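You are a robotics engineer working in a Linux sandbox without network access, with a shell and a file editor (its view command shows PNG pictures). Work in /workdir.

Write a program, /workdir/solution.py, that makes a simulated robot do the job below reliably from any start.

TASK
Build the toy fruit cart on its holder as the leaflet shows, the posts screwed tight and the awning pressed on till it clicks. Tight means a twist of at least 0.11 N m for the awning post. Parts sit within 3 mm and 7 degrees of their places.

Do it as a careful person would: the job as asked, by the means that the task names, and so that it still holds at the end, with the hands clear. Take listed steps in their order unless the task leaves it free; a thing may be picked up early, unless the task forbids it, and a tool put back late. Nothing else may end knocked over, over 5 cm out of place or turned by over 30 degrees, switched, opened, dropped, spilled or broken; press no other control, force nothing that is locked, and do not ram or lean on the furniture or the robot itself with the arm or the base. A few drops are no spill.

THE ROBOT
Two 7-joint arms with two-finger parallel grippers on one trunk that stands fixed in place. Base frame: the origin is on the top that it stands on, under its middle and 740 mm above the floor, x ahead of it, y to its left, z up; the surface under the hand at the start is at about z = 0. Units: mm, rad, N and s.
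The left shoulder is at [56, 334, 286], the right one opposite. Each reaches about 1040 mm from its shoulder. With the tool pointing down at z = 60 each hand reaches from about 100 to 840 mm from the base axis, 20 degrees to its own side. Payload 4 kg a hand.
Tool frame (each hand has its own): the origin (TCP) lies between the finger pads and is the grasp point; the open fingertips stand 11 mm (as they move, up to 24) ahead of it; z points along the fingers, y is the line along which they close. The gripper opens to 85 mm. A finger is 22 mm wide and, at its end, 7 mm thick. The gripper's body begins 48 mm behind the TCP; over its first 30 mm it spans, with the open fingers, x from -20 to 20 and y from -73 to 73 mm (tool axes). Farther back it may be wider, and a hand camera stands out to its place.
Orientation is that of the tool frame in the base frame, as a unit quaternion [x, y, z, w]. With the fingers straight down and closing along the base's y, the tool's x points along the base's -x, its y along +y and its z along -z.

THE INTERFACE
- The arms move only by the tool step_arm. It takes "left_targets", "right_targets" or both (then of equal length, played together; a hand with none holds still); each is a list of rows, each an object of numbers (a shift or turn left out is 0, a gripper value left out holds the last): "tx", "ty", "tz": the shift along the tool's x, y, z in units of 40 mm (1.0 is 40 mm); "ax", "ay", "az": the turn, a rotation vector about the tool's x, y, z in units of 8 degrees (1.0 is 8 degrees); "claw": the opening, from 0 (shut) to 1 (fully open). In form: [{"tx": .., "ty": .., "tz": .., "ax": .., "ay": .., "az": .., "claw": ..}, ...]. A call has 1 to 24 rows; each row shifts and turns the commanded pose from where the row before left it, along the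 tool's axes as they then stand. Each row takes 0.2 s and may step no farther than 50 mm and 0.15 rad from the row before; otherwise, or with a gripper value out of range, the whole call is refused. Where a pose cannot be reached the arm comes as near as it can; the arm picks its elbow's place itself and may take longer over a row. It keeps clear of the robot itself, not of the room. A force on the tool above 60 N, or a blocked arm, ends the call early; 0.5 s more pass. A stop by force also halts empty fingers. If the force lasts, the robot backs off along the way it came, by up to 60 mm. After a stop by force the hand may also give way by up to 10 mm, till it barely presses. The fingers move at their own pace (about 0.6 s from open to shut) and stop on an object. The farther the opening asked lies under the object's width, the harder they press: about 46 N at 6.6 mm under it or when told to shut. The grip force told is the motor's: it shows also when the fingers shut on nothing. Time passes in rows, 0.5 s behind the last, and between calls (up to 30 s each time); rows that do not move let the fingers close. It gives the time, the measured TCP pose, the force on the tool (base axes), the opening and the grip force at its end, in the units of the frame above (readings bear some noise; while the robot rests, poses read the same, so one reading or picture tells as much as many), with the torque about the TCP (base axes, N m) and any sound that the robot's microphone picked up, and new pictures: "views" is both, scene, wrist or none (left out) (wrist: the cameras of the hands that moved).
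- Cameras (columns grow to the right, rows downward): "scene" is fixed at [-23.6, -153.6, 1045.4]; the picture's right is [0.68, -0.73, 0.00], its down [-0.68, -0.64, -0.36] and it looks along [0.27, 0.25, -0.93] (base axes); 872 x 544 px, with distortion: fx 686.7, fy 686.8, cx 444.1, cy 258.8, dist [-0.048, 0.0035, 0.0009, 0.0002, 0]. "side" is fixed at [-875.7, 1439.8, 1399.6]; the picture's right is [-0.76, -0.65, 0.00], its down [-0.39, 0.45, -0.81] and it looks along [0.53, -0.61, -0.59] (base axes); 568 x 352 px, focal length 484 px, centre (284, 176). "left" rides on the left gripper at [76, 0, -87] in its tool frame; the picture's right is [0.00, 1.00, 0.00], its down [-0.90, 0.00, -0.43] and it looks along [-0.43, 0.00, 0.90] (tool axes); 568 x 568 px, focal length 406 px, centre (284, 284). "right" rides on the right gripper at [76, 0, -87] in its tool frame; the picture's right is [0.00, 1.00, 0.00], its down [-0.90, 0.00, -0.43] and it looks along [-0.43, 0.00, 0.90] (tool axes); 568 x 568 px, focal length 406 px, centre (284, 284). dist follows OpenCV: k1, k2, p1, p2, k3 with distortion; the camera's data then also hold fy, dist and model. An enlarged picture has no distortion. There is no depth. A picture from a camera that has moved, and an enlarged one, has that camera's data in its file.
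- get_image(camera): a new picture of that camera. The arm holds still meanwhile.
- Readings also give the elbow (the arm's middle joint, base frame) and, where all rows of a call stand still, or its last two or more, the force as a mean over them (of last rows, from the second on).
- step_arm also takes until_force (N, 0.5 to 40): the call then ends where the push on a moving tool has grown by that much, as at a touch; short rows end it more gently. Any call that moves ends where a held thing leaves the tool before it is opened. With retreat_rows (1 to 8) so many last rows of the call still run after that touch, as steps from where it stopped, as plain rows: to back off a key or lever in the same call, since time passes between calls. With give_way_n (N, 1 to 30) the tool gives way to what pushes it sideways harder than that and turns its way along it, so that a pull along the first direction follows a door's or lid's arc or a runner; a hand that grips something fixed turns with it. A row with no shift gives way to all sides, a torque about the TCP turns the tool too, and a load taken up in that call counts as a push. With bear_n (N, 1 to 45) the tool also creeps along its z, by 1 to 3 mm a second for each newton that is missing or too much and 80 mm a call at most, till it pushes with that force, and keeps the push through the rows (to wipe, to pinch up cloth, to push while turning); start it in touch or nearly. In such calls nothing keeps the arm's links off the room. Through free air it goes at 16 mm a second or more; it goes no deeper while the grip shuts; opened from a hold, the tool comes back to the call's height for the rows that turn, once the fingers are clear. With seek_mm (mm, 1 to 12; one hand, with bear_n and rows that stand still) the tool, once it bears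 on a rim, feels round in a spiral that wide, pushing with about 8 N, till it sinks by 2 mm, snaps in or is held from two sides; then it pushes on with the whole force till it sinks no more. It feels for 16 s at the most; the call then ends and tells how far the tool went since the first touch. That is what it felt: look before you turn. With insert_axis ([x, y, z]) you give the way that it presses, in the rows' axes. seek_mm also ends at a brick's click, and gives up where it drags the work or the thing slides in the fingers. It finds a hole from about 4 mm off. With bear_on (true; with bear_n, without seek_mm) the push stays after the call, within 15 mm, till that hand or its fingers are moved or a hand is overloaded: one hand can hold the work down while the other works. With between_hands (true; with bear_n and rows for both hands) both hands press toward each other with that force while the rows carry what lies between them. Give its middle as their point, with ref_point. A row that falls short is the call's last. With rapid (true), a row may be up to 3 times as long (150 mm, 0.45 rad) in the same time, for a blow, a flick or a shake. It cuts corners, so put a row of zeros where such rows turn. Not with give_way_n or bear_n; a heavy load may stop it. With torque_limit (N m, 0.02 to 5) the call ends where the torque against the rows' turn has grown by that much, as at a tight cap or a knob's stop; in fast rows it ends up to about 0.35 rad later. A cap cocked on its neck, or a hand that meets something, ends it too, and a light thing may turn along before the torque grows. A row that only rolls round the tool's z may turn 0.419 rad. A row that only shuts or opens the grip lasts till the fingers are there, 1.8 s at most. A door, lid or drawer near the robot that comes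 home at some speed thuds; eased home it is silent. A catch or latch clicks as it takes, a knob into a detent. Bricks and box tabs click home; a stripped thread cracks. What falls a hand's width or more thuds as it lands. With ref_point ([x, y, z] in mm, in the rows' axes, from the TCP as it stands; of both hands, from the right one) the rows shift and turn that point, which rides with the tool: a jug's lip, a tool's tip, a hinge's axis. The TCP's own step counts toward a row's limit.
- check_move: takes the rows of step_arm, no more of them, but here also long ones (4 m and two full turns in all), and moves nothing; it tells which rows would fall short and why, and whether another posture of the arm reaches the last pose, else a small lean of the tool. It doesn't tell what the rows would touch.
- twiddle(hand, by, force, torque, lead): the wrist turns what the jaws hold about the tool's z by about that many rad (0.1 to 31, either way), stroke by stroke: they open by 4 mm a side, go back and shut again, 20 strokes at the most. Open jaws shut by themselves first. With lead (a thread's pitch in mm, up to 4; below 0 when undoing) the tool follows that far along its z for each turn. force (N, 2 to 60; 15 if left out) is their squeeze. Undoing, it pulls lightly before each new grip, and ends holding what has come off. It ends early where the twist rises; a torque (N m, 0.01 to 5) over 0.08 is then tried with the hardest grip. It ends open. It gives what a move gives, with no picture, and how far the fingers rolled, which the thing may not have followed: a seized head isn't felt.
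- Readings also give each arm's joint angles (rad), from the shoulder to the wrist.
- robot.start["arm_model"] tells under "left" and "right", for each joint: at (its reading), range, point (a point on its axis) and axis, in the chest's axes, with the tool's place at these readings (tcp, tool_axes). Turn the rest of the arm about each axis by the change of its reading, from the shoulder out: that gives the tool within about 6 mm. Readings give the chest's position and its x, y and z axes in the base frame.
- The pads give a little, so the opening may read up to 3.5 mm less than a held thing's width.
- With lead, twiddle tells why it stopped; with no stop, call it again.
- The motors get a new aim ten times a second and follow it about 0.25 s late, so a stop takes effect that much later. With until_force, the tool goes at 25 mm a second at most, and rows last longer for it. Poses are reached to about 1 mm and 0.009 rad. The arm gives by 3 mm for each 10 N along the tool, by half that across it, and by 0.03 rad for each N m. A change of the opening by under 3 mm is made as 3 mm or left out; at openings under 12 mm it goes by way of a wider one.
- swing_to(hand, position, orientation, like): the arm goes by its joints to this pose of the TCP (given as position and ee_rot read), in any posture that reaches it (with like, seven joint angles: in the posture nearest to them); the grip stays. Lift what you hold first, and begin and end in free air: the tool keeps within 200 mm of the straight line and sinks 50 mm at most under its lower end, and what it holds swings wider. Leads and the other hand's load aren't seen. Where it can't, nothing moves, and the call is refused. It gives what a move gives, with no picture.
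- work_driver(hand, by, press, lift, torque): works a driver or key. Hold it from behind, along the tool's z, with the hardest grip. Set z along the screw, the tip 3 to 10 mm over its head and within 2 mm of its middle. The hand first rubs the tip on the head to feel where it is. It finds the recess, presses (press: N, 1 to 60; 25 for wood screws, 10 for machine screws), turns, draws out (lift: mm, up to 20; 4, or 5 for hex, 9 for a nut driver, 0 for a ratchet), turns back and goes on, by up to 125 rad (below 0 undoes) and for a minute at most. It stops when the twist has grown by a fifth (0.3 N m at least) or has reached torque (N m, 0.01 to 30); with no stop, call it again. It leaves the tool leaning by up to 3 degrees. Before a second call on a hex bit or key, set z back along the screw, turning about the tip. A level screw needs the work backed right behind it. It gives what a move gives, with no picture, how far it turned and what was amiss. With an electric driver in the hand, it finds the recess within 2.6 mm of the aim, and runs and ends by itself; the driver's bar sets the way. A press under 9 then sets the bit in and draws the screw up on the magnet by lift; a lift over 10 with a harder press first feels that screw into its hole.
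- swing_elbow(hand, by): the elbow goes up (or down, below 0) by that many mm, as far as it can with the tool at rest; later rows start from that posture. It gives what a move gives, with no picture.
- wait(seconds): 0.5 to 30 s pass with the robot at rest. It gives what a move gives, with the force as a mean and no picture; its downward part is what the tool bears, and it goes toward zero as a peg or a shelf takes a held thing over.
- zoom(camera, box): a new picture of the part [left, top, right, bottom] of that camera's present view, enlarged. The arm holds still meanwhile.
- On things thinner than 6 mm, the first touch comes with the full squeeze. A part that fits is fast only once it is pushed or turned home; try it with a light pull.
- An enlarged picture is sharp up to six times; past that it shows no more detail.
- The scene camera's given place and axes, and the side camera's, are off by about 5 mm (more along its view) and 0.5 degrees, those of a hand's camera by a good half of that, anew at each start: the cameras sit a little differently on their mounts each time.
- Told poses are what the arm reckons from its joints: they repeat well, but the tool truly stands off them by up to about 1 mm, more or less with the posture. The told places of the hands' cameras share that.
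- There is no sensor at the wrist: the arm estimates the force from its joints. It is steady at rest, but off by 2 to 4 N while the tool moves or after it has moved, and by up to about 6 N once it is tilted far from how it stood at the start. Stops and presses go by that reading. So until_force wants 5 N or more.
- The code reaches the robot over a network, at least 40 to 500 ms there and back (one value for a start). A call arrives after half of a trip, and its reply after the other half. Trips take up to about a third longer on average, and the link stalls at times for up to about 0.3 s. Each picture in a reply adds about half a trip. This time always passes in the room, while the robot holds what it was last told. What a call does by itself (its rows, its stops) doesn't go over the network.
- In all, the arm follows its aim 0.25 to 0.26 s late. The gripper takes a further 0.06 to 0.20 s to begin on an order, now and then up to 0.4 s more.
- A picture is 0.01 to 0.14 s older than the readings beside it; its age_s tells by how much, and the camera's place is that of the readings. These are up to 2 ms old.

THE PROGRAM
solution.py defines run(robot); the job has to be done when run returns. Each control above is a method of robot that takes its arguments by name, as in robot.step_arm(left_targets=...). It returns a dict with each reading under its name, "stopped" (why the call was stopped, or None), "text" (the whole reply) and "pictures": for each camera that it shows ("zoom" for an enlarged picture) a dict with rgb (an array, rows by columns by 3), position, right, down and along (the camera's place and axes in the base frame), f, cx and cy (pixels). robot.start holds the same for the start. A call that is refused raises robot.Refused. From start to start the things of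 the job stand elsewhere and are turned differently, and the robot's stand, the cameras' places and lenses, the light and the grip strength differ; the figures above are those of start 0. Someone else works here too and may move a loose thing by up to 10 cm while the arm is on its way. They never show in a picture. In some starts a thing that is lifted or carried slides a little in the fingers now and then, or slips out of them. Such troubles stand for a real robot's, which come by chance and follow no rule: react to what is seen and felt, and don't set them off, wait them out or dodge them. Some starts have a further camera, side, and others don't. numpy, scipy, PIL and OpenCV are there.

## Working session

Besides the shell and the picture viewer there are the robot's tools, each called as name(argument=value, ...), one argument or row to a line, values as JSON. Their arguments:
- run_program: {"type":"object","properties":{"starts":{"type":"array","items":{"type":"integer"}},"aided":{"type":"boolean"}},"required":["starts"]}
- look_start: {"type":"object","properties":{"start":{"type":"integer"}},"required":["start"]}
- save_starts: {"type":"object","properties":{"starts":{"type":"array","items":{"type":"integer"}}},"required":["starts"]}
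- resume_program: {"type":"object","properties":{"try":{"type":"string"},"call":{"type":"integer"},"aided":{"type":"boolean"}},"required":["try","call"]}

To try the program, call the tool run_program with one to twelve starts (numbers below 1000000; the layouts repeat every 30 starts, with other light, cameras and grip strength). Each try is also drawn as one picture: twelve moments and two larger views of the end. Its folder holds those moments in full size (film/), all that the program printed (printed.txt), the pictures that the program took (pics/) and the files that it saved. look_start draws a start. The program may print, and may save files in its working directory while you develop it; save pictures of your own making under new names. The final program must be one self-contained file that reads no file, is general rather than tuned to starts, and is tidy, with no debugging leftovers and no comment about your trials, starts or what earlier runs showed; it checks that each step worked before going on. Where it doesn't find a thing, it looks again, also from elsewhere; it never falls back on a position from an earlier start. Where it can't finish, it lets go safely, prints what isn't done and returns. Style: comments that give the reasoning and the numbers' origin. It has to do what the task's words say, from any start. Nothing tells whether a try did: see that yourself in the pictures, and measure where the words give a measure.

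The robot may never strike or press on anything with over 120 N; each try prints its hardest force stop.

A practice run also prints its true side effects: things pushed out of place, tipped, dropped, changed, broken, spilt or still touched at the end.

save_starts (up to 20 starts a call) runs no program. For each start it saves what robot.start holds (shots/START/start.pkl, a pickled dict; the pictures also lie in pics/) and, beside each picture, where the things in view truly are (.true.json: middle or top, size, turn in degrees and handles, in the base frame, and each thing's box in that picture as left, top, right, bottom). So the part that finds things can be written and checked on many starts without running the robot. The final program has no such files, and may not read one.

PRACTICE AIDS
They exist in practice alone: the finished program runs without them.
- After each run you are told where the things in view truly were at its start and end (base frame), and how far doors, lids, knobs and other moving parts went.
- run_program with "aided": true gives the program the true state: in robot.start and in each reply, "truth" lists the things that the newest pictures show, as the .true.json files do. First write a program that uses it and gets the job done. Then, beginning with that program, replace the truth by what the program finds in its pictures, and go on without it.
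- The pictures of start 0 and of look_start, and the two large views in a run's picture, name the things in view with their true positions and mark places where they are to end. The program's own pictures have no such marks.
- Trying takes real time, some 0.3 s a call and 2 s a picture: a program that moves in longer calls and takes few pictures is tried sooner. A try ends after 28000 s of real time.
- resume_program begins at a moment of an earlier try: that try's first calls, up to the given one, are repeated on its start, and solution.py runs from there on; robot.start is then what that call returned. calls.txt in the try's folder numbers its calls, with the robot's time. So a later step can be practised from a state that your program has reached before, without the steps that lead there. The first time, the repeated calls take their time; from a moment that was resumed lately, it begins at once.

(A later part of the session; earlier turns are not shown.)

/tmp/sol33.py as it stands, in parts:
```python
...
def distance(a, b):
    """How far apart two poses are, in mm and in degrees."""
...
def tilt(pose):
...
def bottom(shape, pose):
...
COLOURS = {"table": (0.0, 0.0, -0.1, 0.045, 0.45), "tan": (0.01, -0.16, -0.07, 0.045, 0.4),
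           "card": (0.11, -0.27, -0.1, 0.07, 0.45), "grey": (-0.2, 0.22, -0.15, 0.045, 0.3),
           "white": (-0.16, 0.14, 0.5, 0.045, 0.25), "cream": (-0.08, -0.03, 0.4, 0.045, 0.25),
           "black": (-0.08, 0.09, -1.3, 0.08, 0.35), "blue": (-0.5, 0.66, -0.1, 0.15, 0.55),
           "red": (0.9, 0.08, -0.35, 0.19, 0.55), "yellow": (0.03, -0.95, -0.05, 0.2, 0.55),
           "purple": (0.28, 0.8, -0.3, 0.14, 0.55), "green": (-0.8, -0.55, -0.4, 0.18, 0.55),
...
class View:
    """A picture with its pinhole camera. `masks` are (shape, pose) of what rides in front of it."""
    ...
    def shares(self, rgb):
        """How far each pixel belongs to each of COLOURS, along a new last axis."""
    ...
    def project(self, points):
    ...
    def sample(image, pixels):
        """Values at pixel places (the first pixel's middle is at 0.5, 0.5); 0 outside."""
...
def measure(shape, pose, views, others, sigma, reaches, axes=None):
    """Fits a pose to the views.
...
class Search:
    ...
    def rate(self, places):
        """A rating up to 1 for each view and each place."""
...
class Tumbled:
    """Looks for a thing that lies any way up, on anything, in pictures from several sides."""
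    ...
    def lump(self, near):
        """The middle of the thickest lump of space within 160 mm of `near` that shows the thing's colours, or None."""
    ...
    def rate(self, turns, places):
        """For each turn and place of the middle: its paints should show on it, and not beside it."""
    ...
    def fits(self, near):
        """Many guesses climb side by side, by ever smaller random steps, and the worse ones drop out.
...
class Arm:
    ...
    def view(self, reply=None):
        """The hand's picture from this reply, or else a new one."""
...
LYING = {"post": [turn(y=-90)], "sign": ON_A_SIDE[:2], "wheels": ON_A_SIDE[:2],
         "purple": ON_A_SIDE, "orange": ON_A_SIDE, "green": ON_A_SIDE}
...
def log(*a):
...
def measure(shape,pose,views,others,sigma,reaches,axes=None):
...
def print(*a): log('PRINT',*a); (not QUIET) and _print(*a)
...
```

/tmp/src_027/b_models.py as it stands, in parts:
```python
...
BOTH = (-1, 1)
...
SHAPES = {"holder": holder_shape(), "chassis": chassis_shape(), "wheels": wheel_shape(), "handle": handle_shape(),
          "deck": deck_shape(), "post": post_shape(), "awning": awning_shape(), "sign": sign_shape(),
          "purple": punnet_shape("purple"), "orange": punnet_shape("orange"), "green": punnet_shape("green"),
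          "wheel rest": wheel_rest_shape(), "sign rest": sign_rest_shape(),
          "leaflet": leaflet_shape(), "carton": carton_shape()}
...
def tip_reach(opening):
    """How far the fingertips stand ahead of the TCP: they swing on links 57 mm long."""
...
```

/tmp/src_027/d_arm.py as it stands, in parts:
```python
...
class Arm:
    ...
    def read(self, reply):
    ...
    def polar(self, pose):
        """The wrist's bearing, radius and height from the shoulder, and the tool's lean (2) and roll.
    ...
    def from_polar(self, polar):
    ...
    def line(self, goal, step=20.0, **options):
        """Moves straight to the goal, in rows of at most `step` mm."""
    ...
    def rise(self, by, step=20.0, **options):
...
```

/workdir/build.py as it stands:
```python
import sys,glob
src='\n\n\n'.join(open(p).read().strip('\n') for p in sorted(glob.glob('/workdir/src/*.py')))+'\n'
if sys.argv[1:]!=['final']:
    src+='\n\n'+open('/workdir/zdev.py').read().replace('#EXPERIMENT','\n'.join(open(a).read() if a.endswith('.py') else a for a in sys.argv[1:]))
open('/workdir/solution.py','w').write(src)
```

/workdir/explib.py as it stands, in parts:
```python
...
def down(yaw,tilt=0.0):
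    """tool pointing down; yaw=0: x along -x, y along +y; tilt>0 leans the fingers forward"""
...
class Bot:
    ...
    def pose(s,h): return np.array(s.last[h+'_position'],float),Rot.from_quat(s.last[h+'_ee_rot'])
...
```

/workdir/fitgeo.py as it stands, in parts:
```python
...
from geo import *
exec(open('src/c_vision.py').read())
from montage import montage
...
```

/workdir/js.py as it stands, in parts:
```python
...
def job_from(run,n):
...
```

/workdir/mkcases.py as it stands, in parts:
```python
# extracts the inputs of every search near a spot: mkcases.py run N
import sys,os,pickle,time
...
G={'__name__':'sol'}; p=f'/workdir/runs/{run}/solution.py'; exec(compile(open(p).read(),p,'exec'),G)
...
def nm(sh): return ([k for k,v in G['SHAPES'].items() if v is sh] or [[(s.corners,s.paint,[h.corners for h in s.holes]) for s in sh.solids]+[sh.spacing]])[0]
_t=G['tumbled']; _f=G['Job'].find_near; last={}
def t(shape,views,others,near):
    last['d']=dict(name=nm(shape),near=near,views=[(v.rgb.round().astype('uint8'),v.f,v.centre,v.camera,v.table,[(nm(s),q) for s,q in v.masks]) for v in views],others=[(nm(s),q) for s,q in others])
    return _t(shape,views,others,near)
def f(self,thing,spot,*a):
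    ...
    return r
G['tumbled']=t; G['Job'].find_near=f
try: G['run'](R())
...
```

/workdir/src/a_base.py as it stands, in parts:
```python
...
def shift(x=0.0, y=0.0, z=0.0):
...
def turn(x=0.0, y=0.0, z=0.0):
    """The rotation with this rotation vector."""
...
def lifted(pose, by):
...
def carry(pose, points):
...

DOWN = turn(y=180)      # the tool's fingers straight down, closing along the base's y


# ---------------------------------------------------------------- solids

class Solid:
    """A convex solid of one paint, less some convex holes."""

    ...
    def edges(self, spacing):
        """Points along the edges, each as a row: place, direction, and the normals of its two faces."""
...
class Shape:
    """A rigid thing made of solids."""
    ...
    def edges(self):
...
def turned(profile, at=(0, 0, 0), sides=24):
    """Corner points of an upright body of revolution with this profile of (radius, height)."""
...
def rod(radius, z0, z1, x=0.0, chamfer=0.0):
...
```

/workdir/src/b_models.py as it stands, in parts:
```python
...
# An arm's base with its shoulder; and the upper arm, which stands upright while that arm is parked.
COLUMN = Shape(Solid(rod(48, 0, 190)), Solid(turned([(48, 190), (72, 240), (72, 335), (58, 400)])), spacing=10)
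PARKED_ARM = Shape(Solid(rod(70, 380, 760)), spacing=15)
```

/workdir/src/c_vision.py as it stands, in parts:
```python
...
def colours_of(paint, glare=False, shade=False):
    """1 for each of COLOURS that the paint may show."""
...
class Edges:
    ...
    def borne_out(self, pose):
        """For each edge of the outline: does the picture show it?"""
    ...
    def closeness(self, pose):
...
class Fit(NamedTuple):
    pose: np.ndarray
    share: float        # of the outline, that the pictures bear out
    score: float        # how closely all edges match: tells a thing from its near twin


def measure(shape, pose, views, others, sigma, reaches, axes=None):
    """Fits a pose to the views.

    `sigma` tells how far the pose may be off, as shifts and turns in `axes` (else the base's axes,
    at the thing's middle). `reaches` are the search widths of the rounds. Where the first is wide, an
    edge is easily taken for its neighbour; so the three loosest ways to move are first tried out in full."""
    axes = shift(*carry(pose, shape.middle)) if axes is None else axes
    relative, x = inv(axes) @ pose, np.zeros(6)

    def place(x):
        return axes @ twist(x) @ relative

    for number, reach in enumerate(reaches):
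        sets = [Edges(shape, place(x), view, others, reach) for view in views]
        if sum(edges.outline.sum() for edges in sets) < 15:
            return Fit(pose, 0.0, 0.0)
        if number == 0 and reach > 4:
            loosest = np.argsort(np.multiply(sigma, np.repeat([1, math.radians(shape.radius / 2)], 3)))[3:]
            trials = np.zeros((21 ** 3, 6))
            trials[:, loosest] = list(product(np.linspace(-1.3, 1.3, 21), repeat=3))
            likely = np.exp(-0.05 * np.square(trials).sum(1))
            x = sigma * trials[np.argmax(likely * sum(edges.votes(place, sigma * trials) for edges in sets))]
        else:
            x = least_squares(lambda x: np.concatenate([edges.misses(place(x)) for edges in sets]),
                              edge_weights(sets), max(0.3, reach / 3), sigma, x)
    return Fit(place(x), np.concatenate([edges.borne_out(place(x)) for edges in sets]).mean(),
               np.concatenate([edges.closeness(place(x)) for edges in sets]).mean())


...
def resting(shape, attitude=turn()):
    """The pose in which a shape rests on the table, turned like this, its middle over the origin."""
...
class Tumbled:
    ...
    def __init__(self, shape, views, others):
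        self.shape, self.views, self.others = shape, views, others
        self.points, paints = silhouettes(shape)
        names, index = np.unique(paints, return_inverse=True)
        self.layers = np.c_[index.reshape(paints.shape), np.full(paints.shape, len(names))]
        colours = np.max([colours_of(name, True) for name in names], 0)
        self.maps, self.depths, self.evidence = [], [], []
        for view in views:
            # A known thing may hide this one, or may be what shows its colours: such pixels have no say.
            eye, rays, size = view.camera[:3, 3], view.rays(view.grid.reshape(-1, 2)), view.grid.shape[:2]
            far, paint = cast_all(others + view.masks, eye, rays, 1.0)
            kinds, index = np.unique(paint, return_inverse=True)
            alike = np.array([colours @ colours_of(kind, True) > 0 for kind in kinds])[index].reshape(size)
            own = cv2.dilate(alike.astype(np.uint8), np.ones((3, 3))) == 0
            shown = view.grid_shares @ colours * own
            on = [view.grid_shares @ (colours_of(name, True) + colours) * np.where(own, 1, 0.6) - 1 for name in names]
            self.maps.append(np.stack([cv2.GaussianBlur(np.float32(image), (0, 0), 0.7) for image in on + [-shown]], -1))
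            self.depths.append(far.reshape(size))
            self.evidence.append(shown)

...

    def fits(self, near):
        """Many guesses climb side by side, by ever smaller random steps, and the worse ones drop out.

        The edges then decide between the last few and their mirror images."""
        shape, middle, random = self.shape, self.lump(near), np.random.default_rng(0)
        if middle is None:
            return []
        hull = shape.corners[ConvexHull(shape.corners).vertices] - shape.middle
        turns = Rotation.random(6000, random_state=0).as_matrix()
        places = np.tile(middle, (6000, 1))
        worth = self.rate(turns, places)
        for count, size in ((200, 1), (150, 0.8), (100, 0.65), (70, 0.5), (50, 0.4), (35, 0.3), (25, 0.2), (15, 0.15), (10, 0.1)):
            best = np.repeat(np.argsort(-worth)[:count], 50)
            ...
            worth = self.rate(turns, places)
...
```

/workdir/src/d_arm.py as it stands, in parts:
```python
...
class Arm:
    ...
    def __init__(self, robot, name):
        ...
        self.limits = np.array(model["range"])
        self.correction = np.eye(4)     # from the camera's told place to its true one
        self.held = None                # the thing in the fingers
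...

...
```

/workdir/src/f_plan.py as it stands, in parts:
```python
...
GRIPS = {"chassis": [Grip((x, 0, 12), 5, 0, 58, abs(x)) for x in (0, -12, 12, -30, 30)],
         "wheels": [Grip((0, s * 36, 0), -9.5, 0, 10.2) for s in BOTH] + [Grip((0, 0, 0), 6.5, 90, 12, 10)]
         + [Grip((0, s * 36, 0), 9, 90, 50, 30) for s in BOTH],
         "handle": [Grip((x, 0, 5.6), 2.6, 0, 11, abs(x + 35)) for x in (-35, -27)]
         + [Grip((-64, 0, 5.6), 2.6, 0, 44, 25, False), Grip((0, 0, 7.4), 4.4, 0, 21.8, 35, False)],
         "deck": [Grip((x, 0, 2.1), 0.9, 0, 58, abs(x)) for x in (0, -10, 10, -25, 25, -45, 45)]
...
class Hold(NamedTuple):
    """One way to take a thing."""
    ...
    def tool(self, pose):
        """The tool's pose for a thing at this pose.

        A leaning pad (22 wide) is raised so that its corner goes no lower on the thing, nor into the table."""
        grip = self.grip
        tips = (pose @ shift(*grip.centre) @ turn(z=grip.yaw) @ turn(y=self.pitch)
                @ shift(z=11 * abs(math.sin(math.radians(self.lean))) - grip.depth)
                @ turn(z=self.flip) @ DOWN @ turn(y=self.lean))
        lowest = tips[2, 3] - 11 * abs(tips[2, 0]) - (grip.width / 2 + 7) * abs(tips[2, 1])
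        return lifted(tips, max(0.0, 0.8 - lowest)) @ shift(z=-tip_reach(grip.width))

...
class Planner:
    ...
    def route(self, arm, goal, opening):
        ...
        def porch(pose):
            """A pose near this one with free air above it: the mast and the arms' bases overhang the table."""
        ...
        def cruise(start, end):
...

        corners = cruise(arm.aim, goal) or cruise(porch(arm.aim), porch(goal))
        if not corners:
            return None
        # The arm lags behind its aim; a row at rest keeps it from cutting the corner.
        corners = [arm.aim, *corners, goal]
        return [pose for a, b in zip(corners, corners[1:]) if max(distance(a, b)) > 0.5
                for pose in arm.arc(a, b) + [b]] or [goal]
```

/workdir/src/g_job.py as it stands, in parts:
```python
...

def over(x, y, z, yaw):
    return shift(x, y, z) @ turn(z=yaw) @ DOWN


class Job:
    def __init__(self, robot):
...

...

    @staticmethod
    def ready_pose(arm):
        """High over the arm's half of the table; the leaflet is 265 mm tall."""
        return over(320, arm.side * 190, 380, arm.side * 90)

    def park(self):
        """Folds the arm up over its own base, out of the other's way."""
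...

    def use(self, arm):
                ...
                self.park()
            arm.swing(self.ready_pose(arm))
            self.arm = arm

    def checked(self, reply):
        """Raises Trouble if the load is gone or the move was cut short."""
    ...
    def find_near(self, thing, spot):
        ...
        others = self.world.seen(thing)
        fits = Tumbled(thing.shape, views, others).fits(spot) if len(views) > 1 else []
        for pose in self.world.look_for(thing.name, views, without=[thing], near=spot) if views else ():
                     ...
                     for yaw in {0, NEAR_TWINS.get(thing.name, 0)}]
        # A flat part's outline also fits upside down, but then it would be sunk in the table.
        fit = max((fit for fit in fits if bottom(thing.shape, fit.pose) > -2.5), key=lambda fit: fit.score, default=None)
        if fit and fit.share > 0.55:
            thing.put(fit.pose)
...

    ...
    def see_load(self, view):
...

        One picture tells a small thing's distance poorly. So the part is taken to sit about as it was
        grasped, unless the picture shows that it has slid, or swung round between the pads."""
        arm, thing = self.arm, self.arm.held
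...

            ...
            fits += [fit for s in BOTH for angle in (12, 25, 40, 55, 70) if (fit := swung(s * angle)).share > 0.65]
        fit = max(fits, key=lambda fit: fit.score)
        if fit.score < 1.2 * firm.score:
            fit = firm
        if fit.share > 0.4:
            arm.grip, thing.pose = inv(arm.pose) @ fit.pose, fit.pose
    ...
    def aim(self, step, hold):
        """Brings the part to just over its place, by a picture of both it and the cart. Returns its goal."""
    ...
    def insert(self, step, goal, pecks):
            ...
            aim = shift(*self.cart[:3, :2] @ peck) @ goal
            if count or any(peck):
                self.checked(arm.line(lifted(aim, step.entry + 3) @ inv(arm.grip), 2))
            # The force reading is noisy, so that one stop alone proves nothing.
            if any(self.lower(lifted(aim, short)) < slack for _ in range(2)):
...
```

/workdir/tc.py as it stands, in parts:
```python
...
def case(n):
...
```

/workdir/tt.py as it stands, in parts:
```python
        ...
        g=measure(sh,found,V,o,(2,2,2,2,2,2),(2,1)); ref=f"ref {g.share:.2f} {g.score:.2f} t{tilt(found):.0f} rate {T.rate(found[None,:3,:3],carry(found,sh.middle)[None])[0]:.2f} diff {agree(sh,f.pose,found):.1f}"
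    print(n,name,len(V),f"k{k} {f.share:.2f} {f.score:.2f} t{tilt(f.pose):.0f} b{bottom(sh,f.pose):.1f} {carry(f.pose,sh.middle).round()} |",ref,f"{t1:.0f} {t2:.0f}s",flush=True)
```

```bash
cd /workdir && python3 - <<'E'
s=open('mkcases.py').read()
s=s.replace("_t=G['tumbled'];","_t=G['Tumbled'].fits;").replace("def t(shape,views,others,near):\n","def t(self,near):\n    shape,views,others=self.shape,self.views,self.others\n").replace("return _t(shape,views,others,near)","return _t(self,near)").replace("G['tumbled']=t;","G['Tumbled'].fits=t;")
open('mkcases.py','w').write(s)

p='src/c_vision.py'; s=open(p).read()
s=s.replace("""    share: float        # of the outline, that the pictures bear out
""","""    count: int          # of the outline's points, that the pictures bear out
    share: float        # the same, as a share of those that should show
""")
s=s.replace("return Fit(pose, 0.0, 0.0)","return Fit(pose, 0, 0.0, 0.0)")
s=s.replace("""    return Fit(place(x), np.concatenate([edges.borne_out(place(x)) for edges in sets]).mean(),
               np.concatenate([edges.closeness(place(x)) for edges in sets]).mean())
""","""    shown = np.concatenate([edges.borne_out(place(x)) for edges in sets])
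    return Fit(place(x), shown.sum(), shown.mean(), np.concatenate([edges.closeness(place(x)) for edges in sets]).mean())
""")
open(p,'w').write(s)

p='src/b_models.py'; s=open(p).read()
s=s.replace("""COLUMN = Shape(Solid(rod(48, 0, 190)), Solid(turned([(48, 190), (72, 240), (72, 335), (58, 400)])), spacing=10)""",
"""COLUMN = Shape(Solid(rod(48, 0, 190), "white"),
               Solid(turned([(48, 190), (72, 240), (72, 335), (58, 400)]), "white"), spacing=10)""")
open(p,'w').write(s)

p='src/g_job.py'; s=open(p).read()
s=s.replace("""        One picture tells a small thing's distance poorly. So the part is taken to sit about as it was
        grasped, unless the picture shows that it has slid, or swung round between the pads.\"\"\"""",
"""        One picture tells a small thing's distance poorly. So the part is taken to sit about as it was
        grasped, unless clearly more of its outline fits where it has slid or swung to between the pads.\"\"\"""")
s=s.replace("""        fit = max(fits, key=lambda fit: fit.score)
        if fit.score < 1.2 * firm.score:
            fit = firm
""","""        fit = max(fits, key=lambda fit: fit.score)
        if fit.score < 1.2 * firm.score or fit.count < 1.2 * firm.count:
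            fit = firm
""")
s=s.replace("""            if count or any(peck):
                self.checked(arm.line(lifted(aim, step.entry + 3) @ inv(arm.grip), 2))
""","""            if count:
                self.checked(arm.rise(max(aim[2, 3] + step.entry + 3 - arm.held.pose[2, 3], 1), 2))
            if any(peck):
                self.checked(arm.line(lifted(aim, step.entry + 3) @ inv(arm.grip), 2))
""")
s=s.replace('''    @staticmethod
    def ready_pose(arm):
        """High over the arm's half of the table; the leaflet is 265 mm tall."""
        return over(320, arm.side * 190, 380, arm.side * 90)

''','')
s=s.replace("self.ready_pose(arm)","arm.ready")
s=s.replace('''def over(x, y, z, yaw):
    return shift(x, y, z) @ turn(z=yaw) @ DOWN


''','')
open(p,'w').write(s)

p='src/a_base.py'; s=open(p).read()
s=s.replace('''DOWN = turn(y=180)      # the tool's fingers straight down, closing along the base's y
''','''DOWN = turn(y=180)      # the tool's fingers straight down, closing along the base's y


def over(x, y, z, yaw):
    """The tool's pose at this place, with the fingers down."""
    return shift(x, y, z) @ turn(z=yaw) @ DOWN
''')
open(p,'w').write(s)

p='src/d_arm.py'; s=open(p).read()
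s=s.replace('''        self.correction = np.eye(4) ''','''        self.ready = over(320, self.side * 190, 380, self.side * 90)    # in free air: the leaflet is 265 mm tall
        self.correction = np.eye(4) ''')
open(p,'w').write(s)

p='src/f_plan.py'; s=open(p).read()
s=s.replace('''        corners = cruise(arm.aim, goal) or cruise(porch(arm.aim), porch(goal))
        if not corners:
            return None
''','''        def way(start, end):
            corners = cruise(start, end) or cruise(porch(start), porch(end))
            return corners and [start, *corners, end]

        def in_the_open(pose):
            return arm.from_polar(np.r_[arm.polar(arm.ready)[:5], arm.polar(pose)[5]])

        # Where the hand has no room to roll on its way, it goes out into the open for that.
        corners = way(arm.aim, goal)
        if not corners:
            out, back = way(arm.aim, in_the_open(arm.aim)), way(in_the_open(goal), goal)
            if not (out and back):
                return None
            corners = out + back
''')
s=s.replace('''        corners = [arm.aim, *corners, goal]
''','')
s=s.replace('''        A leaning pad (22 wide) is raised so that its corner goes no lower on the thing, nor into the table."""
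        grip = self.grip
        tips = (pose @ shift(*grip.centre) @ turn(z=grip.yaw) @ turn(y=self.pitch)
                @ shift(z=11 * abs(math.sin(math.radians(self.lean))) - grip.depth)
                @ turn(z=self.flip) @ DOWN @ turn(y=self.lean))
''','''        A leaning pad (22 wide) is raised so that its corner goes no lower on the thing, nor into the table.
        On a part that lies flat only that corner bites, and so it is brought over the grip's centre."""
        grip, lean = self.grip, math.radians(self.lean)
        tips = (pose @ shift(*grip.centre) @ turn(z=grip.yaw) @ turn(y=self.pitch)
                @ shift(z=11 * abs(math.sin(lean)) - grip.depth) @ turn(z=self.flip) @ DOWN
                @ shift(8 * math.sin(2 * lean) * bool(self.pitch)) @ turn(y=self.lean))
''')
open(p,'w').write(s)
E
python3 build.py; python3 r1.py | grep start; python3 - <<'E'
exec(open('/workdir/js.py').read())
job=job_from('033_start19',191)
P=resting(SHAPES['sign'],turn(x=90))
for lean in(-32,32):
  for flip in (0,180):
    up=(P@turn(z=90))[2]; h=Hold(job.arm,GRIPS['sign'][0],flip,lean,math.degrees(math.atan2(up[0],up[2])),70); T=h.tool(P)
    c=carry(T,[(s*11,0,tip_reach(57.6)) for s in BOTH]); print(lean,flip,carry(inv(P),c[c[:,2].argmin()]))
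E
python3 mkcases.py 033_start15 460; ls cases | grep 033; python3 tt.py 033_start15
```

```text
033_start19 left [224.2 -305.5 78.0 y127.9 t0.2] [-75.61 656.08 101.7    0.2   -0.05  23.46] [224.7 -306.5 77.5 y38.6 t0.3] [-75.48 655.94 101.15  -0.03  -0.28 294.11] True
033_start12 right [189.5 204.8 230.4 y-163.6 t0.1] [ 76.37 550.91 254.2    0.05   0.12 300.07] [177.6 206.4 64.1 y78.1 t0.2] [ 77.78 549.11  87.86  -0.24   0.01 180.3 ] True
-32 0 [-0.   -1.7  27.14]
-32 180 [-0.   -1.7  22.86]
32 0 [-0.   -1.7  22.86]
32 180 [-0.   -1.7  27.14]
033_start15 #460 step_arm right n24  t=1492 [12.3 -165.6 241.4 y-78.5 t14.8] w85.3 F[ 0.6 -0.1  1.7] M[0.31 0.12 0.16]  
033_start15_349.pkl
033_start15_364.pkl
033_start15_378.pkl
033_start15_389.pkl
033_start15_397.pkl
033_start15_407.pkl
033_start15_417.pkl
033_start15_440.pkl
033_start15_450.pkl
033_start15_456.pkl
033_start15_349 sign 3 k5 0.99 0.48 t89 b0.6 [438.  32.   4.] | ref 0.99 0.47 t89 rate 0.13 diff 1.5 1 2s
033_start15_364 sign 3 k0 0.97 0.46 t91 b-0.9 [426.  35.   3.] | ref 0.97 0.46 t91 rate 0.19 diff 1.5 0 2s
033_start15_378 sign 3 k0 0.46 0.19 t60 b-1.9 [412.  46.  24.] |  0 2s
033_start15_389 sign 3 k0 0.47 0.18 t60 b-1.9 [411.  46.  24.] |  0 2s
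033_start15_397 sign 3 k1 0.28 0.12 t120 b100.3 [612. 650. 133.] |  0 1s
033_start15_407 sign 3 k2 0.40 0.17 t96 b25.9 [ 63. 374.  56.] |  0 1s
033_start15_417 sign 3 k4 0.20 0.07 t146 b104.3 [ -1. 315. 135.] |  0 2s
033_start15_440 sign 3 NO LUMP False
033_start15_450 sign 3 k2 0.37 0.17 t88 b1.6 [  29. -295.   30.] | ref 0.64 0.21 t147 rate 0.15 diff 9.7 0 1s
033_start15_456 sign 3 k2 0.19 0.11 t95 b62.9 [  68. -283.   93.] | ref 0.47 0.28 t90 rate 0.14 diff 29.3 0 1s
```

```bash
cd /workdir && python3 tc.py 033_start15_364 033_start15_378
```

```text
(no output)
```

View /workdir/v/a.png

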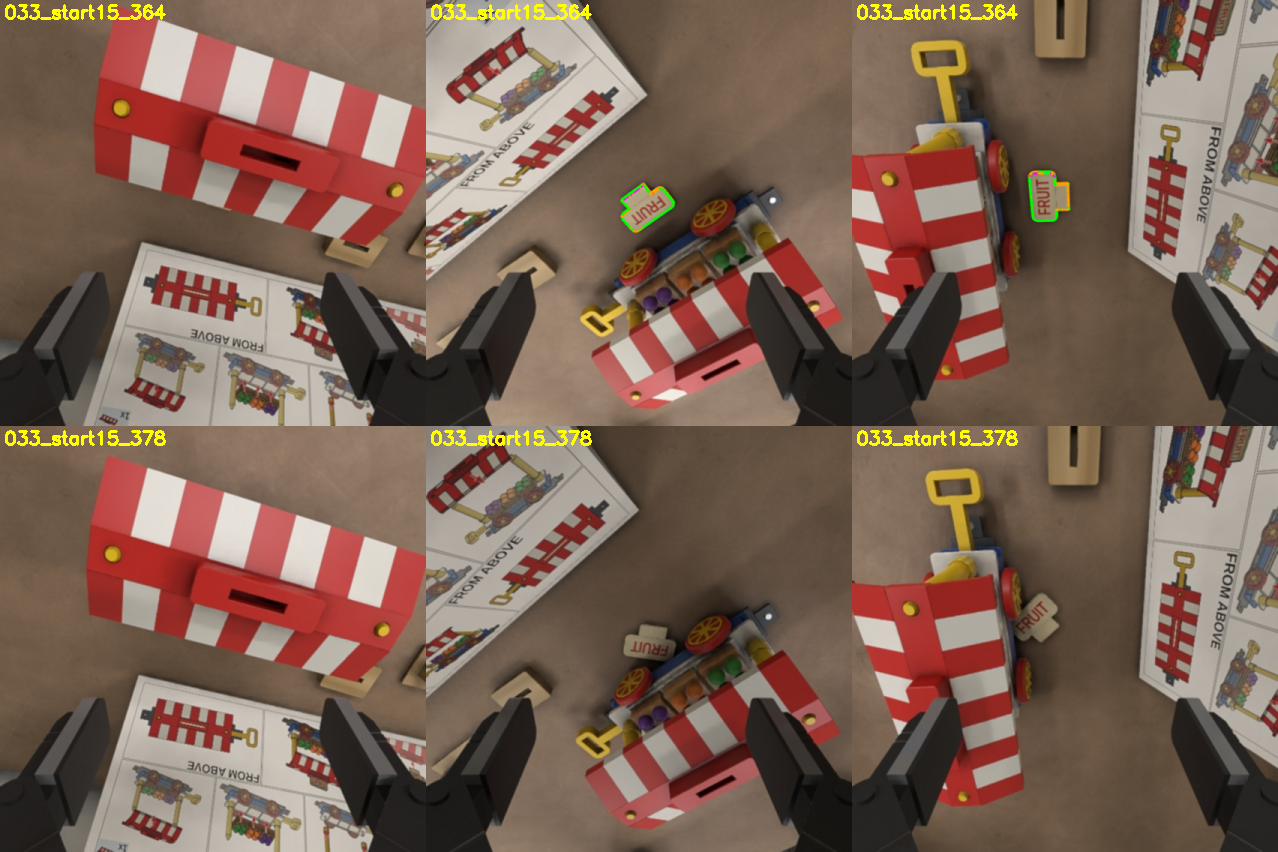

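```bash
cd /workdir && cat > cs.py <<'E'
from tc import *
def stat(v,px):
    rgb=View.sample(v.rgb,px[None].astype(np.float32))[0]; rel=rgb/v.table; r,g,b=np.log(rel+0.05).T; l=np.log(rel.mean(1)+0.01)
    k=(r-g)<np.percentile(r-g,50)
    sh=v.shares(rgb[k]).mean(0); return f"{np.median((r-g)[k]):.3f} {np.median((b-g)[k]):.3f} {np.median(l[k]):.2f} "+' '.join(f"{c}:{x:.2f}" for c,x in zip(COLOURS,sh) if x>0.08)
for n,P in (('033_start15_378',(400,39)),('033_start15_364',(424,35)),('033_start15_349',(436,32)),('032_start7_485',(463,257))):
    name,V,o,near,found=case(n)
    for v in V:
        pts=np.array([(P[0]+a,P[1]+b,5) for a in range(-8,9,2) for b in range(-8,9,2)],float)
        ring=np.array([(P[0]+45,P[1]+b,0) for b in range(-30,31,2)],float)
        print(n,stat(v,v.project(pts)),'| table',stat(v,v.project(ring)))
E
python3 cs.py
```

```text
033_start15_378 1.075 0.105 -0.17 red:1.00 | table -0.174 0.162 0.64 white:0.98
033_start15_378 -0.087 -0.017 0.32 table:0.10 cream:0.89 | table 0.009 -0.015 -0.14 table:0.97
033_start15_378 -0.096 -0.004 0.35 cream:0.92 | table 0.014 -0.016 -0.14 table:0.97
033_start15_364 -0.172 0.163 0.65 white:0.98 | table 0.010 -0.016 -0.14 table:0.98
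033_start15_364 -0.094 -0.014 0.46 table:0.18 cream:0.82 | table 0.006 -0.016 -0.12 table:0.97
033_start15_364 -0.109 0.007 0.49 table:0.16 cream:0.83 | table 0.016 -0.027 -0.14 table:0.97
033_start15_349 -0.106 0.020 0.51 table:0.12 cream:0.85 | table 0.005 -0.000 -0.07 table:0.97
033_start15_349 -0.104 0.004 0.45 table:0.11 cream:0.88 | table 0.021 -0.038 -0.15 table:0.94
033_start15_349 -0.180 0.165 0.69 white:0.98 | table 0.013 -0.023 -0.14 table:0.97
032_start7_485 -0.131 0.052 0.61 white:0.57 cream:0.39 | table -0.007 -0.001 -0.03 table:0.96
032_start7_485 -0.153 0.058 0.64 white:0.80 cream:0.18 | table -0.003 -0.005 -0.00 table:0.95
032_start7_485 -0.154 0.064 0.53 white:0.77 cream:0.20 | table 0.019 -0.018 -0.14 table:0.98
```

```bash
cd /workdir && python3 - <<'E'
p='src/c_vision.py'; s=open(p).read()
s=s.replace("""            shown = view.grid_shares @ colours * own
            on = [view.grid_shares @ (colours_of(name, True) + colours) * np.where(own, 1, 0.6) - 1 for name in names]
""","""            shares = cv2.morphologyEx(view.grid_shares, cv2.MORPH_CLOSE, np.ones((3, 3)))     # paints over lettering
            shown = np.minimum(shares @ colours, 1) * own
            on = [(np.minimum(shares @ colours_of(name, True), 1) + np.minimum(shares @ colours, 1))
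                  * np.where(own, 1, 0.6) - 1 for name in names]
""")
open(p,'w').write(s)
E
rm cases/033_start15_{397,407,417,440}.pkl cases/026_start6_{112,142,150,165,173,181,360}.pkl; (H=0 python3 tt.py > /tmp/h0.txt 2>&1 & H=1 python3 tt.py > /tmp/h1.txt 2>&1; wait); sort /tmp/h0.txt /tmp/h1.txt | awk '{d=0; for(i=1;i<=NF;i++) if($i=="diff") d=$(i+1); if(d>3 || $5<0.66 || /sign/ || !/ref/) print}' | cut -c1-150 | head -50
```

```text
026_start6_104 handle 3 k2 0.80 0.40 t20 b24.0 [348.  43.  46.] |  1 2s
026_start6_120 handle 3 k2 0.81 0.44 t20 b24.5 [348.  44.  47.] |  1 2s
026_start6_352 purple 3 k5 0.67 0.37 t1 b42.3 [346. -25.  58.] |  1 2s
026_start6_368 purple 3 k2 0.66 0.38 t0 b42.5 [346. -25.  58.] |  1 3s
026_start6_389 purple 3 k4 0.23 0.10 t150 b-2.1 [434. 231.  17.] |  0 2s
026_start6_397 purple 3 k6 0.33 0.12 t147 b1.2 [419. 265.  20.] |  0 2s
032_start7_485 sign 3 k0 0.91 0.36 t86 b0.2 [463. 257.   7.] | ref 0.90 0.36 t86 rate 0.61 diff 1.6 1 2s
033_start15_349 sign 3 k0 0.99 0.47 t89 b0.8 [438.  32.   4.] | ref 0.99 0.47 t89 rate 0.34 diff 0.1 1 2s
033_start15_364 sign 3 k0 0.97 0.45 t90 b-0.6 [426.  35.   3.] | ref 0.97 0.46 t91 rate 0.34 diff 0.6 0 2s
033_start15_378 sign 3 k0 0.40 0.13 t79 b-2.9 [409.  40.  14.] |  0 2s
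033_start15_389 sign 3 k2 0.46 0.18 t60 b-2.0 [411.  46.  24.] |  0 2s
033_start15_450 sign 3 k1 0.35 0.12 t113 b6.2 [  32. -292.   39.] | ref 0.64 0.21 t147 rate 0.16 diff 15.7 0 1s
033_start15_456 sign 3 k0 0.94 0.20 t65 b64.0 [  62. -292.   90.] | ref 0.47 0.28 t90 rate 0.15 diff 34.3 0 1s
```

```bash
cd /workdir && cat > cs2.py <<'E'
from tc import *
name,V,o,near,found=case('033_start15_378'); sh=SHAPES[name]; T=Tumbled(sh,V,o)
print('lump',T.lump(near))
best=None
for yaw in range(0,360,15):
    P=shift(400,39)@turn(z=yaw)@resting(sh,turn(x=90)); r=T.rate(P[None,:3,:3],carry(P,sh.middle)[None])[0]
    if best is None or r>best[0]: best=(r,yaw,P)
f=measure(sh,best[2],V,o,(4,4,4,6,6,6),(4,3,2,1)); print(best[:2],f[1:],carry(f.pose,sh.middle),tilt(f.pose),T.rate(f.pose[None,:3,:3],carry(f.pose,sh.middle)[None]))
for f in T.fits(near): print(f[1:],carry(f.pose,sh.middle),tilt(f.pose),T.rate(f.pose[None,:3,:3],carry(f.pose,sh.middle)[None]))
ims=[cv2.resize(np.clip(np.dstack([(m[...,0]+1)*127,e*255,np.isfinite(d)*100]),0,255).astype(np.uint8),None,fx=2,fy=2,interpolation=cv2.INTER_NEAREST) for m,e,d in zip(T.maps,T.evidence,T.depths)]
cv2.imwrite('v/a.png',np.hstack(ims))
E
python3 cs2.py
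```

```text
lump [411.18  43.66  15.32]
(np.float32(0.06877395), 225) (np.int64(196), np.float64(0.9116279069767442), np.float64(0.3879273377110358)) [398.98  38.61   3.16] 93.13612581170224 [0.1]
(np.int64(99), np.float64(0.39919354838709675), np.float64(0.13009468443066483)) [409.06  39.83  14.42] 78.52686509787657 [0.07]
(np.int64(59), np.float64(0.2489451476793249), np.float64(0.07905192312660694)) [415.42  37.84  21.61] 83.30147962022309 [0.02]
(np.int64(55), np.float64(0.2412280701754386), np.float64(0.07830092585056851)) [413.41  37.81  15.29] 13.593274142633767 [0.18]
(np.int64(78), np.float64(0.3236514522821577), np.float64(0.10842487819051985)) [409.57  41.51  16.31] 106.7036459903632 [-0.05]
(np.int64(78), np.float64(0.3236514522821577), np.float64(0.1084256047435955)) [409.57  41.51  16.31] 106.70376953734198 [-0.04]
(np.int64(100), np.float64(0.4032258064516129), np.float64(0.13166972488448384)) [409.06  39.81  14.4 ] 78.56472820682104 [0.04]
(np.int64(49), np.float64(0.20164609053497942), np.float64(0.08124363452851566)) [412.24  36.84  17.44] 76.51706704652842 [-0.18]
```

View /workdir/v/a.png

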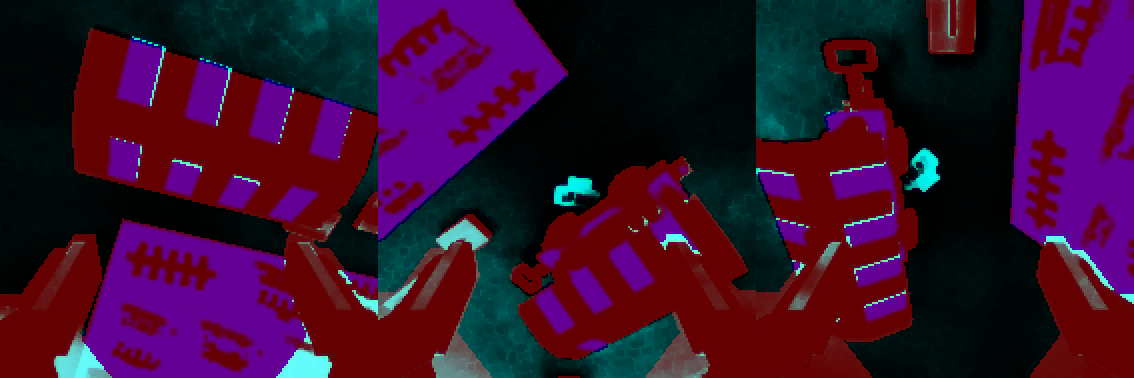

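```bash
cd /workdir && python3 - <<'E'
p='src/c_vision.py'; s=open(p).read()
a=s.index("    def fits(self, near):")
s=s[:a]+'''    def anyhow(self, middle):
        """Fits in any attitude. Many guesses climb side by side, by ever smaller random steps, and the worse ones
        drop out. The edges then decide between the last few and their mirror images."""
        shape, random = self.shape, np.random.default_rng(0)
        hull = shape.corners[ConvexHull(shape.corners).vertices] - shape.middle
        turns = Rotation.random(6000, random_state=0).as_matrix()
        places = np.tile(middle, (6000, 1))
        worth = self.rate(turns, places)
        for count, size in ((200, 1), (150, 0.8), (100, 0.65), (70, 0.5), (50, 0.4), (35, 0.3), (25, 0.2), (15, 0.15), (10, 0.1)):
            best = np.repeat(np.argsort(-worth)[:count], 50)
            steps = size * random.normal(size=(len(best), 6)) * (np.arange(len(best)) % 50 > 0)[:, None]
            turns = Rotation.from_rotvec(0.25 * steps[:, :3]).as_matrix() @ turns[best]
            places = places[best] + (2 + shape.radius / 10) * steps[:, 3:]
            places[:, 2] = np.maximum(places[:, 2], -(turns[:, 2] @ hull.T).min(1))
            worth = self.rate(turns, places)
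            best = 50 * np.arange(count) + worth.reshape(count, 50).argmax(1)
            turns, places, worth = turns[best], places[best], worth[best]
        poses = []
        for k in np.argsort(-worth):
            pose = shift(*places[k])
            pose[:3, :3] = turns[k]
            if len(poses) < 3 and all(distance(pose, other)[1] > 15 for other in poses):
                poses.append(pose)
        poses += [poses[0] @ flip for flip in (turn(x=180), turn(y=180), turn(z=180), turn(z=90))]
        return [measure(shape, pose @ shift(*-shape.middle), self.views, self.others, (4, 4, 4, 6, 6, 6), (4, 3, 2, 1))
                for pose in poses]

    def flat(self, middle, attitude):
        """Fits that rest on the table in this attitude: these are found even if half of the thing lies in the shade."""
        rest, spots = resting(self.shape, attitude), middle[:2] + list(product(range(-24, 25, 4), repeat=2))
        places = np.c_[spots, np.full(len(spots), carry(rest, self.shape.middle)[2])]
        options = []
        for yaw in range(0, 360, 12):
            worth = self.rate(np.tile((turn(z=yaw) @ rest)[:3, :3], (len(places), 1, 1)), places)
            options.append((worth.max(), shift(*spots[worth.argmax()]) @ turn(z=yaw) @ rest))
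        return [measure(self.shape, pose, self.views, self.others, (8, 8, 1, 2, 2, 10), (12, 3, 2, 1))
                for _, pose in sorted(options, key=lambda option: -option[0])[:3]]

    def fits(self, near, attitudes):
        middle = self.lump(near)
        if middle is None:
            return []
        return self.anyhow(middle) + [fit for attitude in attitudes for fit in self.flat(middle, attitude)]
'''
open(p,'w').write(s)
p='src/g_job.py'; s=open(p).read()
s=s.replace("Tumbled(thing.shape, views, others).fits(spot) if","Tumbled(thing.shape, views, others).fits(spot, LYING.get(thing.name, [])) if")
open(p,'w').write(s)
s=open('tt.py').read()
s=s.replace("T.fits(near)","T.fits(near,LYING.get(name,[]))").replace("{f.score:.2f} t{","{f.score:.2f} c{f.count/len(sh.edges):.2f} t{")
open('tt.py','w').write(s)
s=open('mkcases.py').read()
s=s.replace("def t(self,near):","def t(self,near,*a):").replace("_t(self,near)","_t(self,near,*a)")
open('mkcases.py','w').write(s)
E
(H=0 python3 tt.py > /tmp/h0.txt 2>&1 & H=1 python3 tt.py > /tmp/h1.txt 2>&1; wait); sort /tmp/h0.txt /tmp/h1.txt | awk '{d=0; for(i=1;i<=NF;i++) if($i=="diff") d=$(i+1); if(d>3 || $5<0.66 || /sign/ || !/ref/) print}' | cut -c1-150 | head -50; cat /tmp/h?.txt | awk '{print $2,$7}' | sort | tr '\n' ' '
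```

```text
026_start6_104 handle 3 k2 0.80 0.40 c0.51 t20 b24.0 [348.  43.  46.] |  0 2s
026_start6_120 handle 3 k2 0.81 0.44 c0.53 t20 b24.5 [348.  44.  47.] |  0 2s
026_start6_352 purple 3 k5 0.67 0.37 c0.19 t1 b42.3 [346. -25.  58.] |  1 4s
026_start6_368 purple 3 k2 0.66 0.38 c0.18 t0 b42.5 [346. -25.  58.] |  1 4s
026_start6_389 purple 3 k4 0.23 0.10 c0.04 t150 b-2.1 [434. 231.  17.] |  0 4s
026_start6_397 purple 3 k6 0.33 0.12 c0.06 t147 b1.2 [419. 265.  20.] |  0 4s
032_start7_485 sign 3 k8 0.85 0.37 c0.77 t88 b1.1 [463. 257.   5.] | ref 0.90 0.36 t86 rate 0.61 diff 3.8 0 2s
033_start15_349 sign 3 k0 0.99 0.47 c0.80 t89 b0.8 [438.  32.   4.] | ref 0.99 0.47 t89 rate 0.34 diff 0.1 1 3s
033_start15_364 sign 3 k8 0.97 0.46 c0.64 t91 b-0.5 [426.  35.   3.] | ref 0.97 0.46 t91 rate 0.34 diff 1.0 0 2s
033_start15_378 sign 3 k12 0.91 0.38 c0.50 t92 b-0.5 [399.  39.   3.] |  0 3s
033_start15_389 sign 3 k12 0.90 0.35 c0.47 t91 b0.1 [399.  38.   3.] |  0 2s
033_start15_450 sign 3 k6 0.65 0.34 c0.09 t91 b0.3 [  28. -321.    3.] | ref 0.64 0.21 t147 rate 0.16 diff 43.7 0 2s
033_start15_456 sign 3 k0 0.94 0.20 c0.04 t65 b64.0 [  62. -292.   90.] | ref 0.47 0.28 t90 rate 0.15 diff 34.3 0 2s
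awning c0.74 chassis c0.37 chassis c0.40 chassis c0.40 deck c0.49 deck c0.50 green c0.27 green c0.28 handle c0.51 handle c0.51 handle c0.53 handle c0.62 handle c0.64 orange c0.22 orange c0.24 post c0.22 post c0.23 post c0.24 post c0.24 post c0.25 post c0.25 post c0.26 post c0.26 post c0.26 post c0.26 purple c0.04 purple c0.06 purple c0.15 purple c0.18 purple c0.19 purple c0.23 sign c0.04 sign c0.09 sign c0.47 sign c0.50 sign c0.64 sign c0.77 sign c0.80 wheels c0.24 wheels c0.24 wheels c0.26 wheels c0.26 wheels c0.26 wheels c0.27 wheels c0.29 
```

```bash
cd /workdir && python3 - <<'E'
p='src/g_job.py'; s=open(p).read()
s=s.replace("""        # A flat part's outline also fits upside down, but then it would be sunk in the table.
        fit = max((fit for fit in fits if bottom(thing.shape, fit.pose) > -2.5), key=lambda fit: fit.score, default=None)
""","""        # A flat part's outline also fits upside down, sunk in the table; and a pose that is all but hidden proves nothing.
        fits = [fit for fit in fits if bottom(thing.shape, fit.pose) > -2.5
                and fit.count > 0.035 * len(views) * len(thing.shape.edges)]
        fit = max(fits, key=lambda fit: fit.score, default=None)
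""")
open(p,'w').write(s)
E
python3 build.py; python3 -c "import solution"
```

```text
(no output)
```

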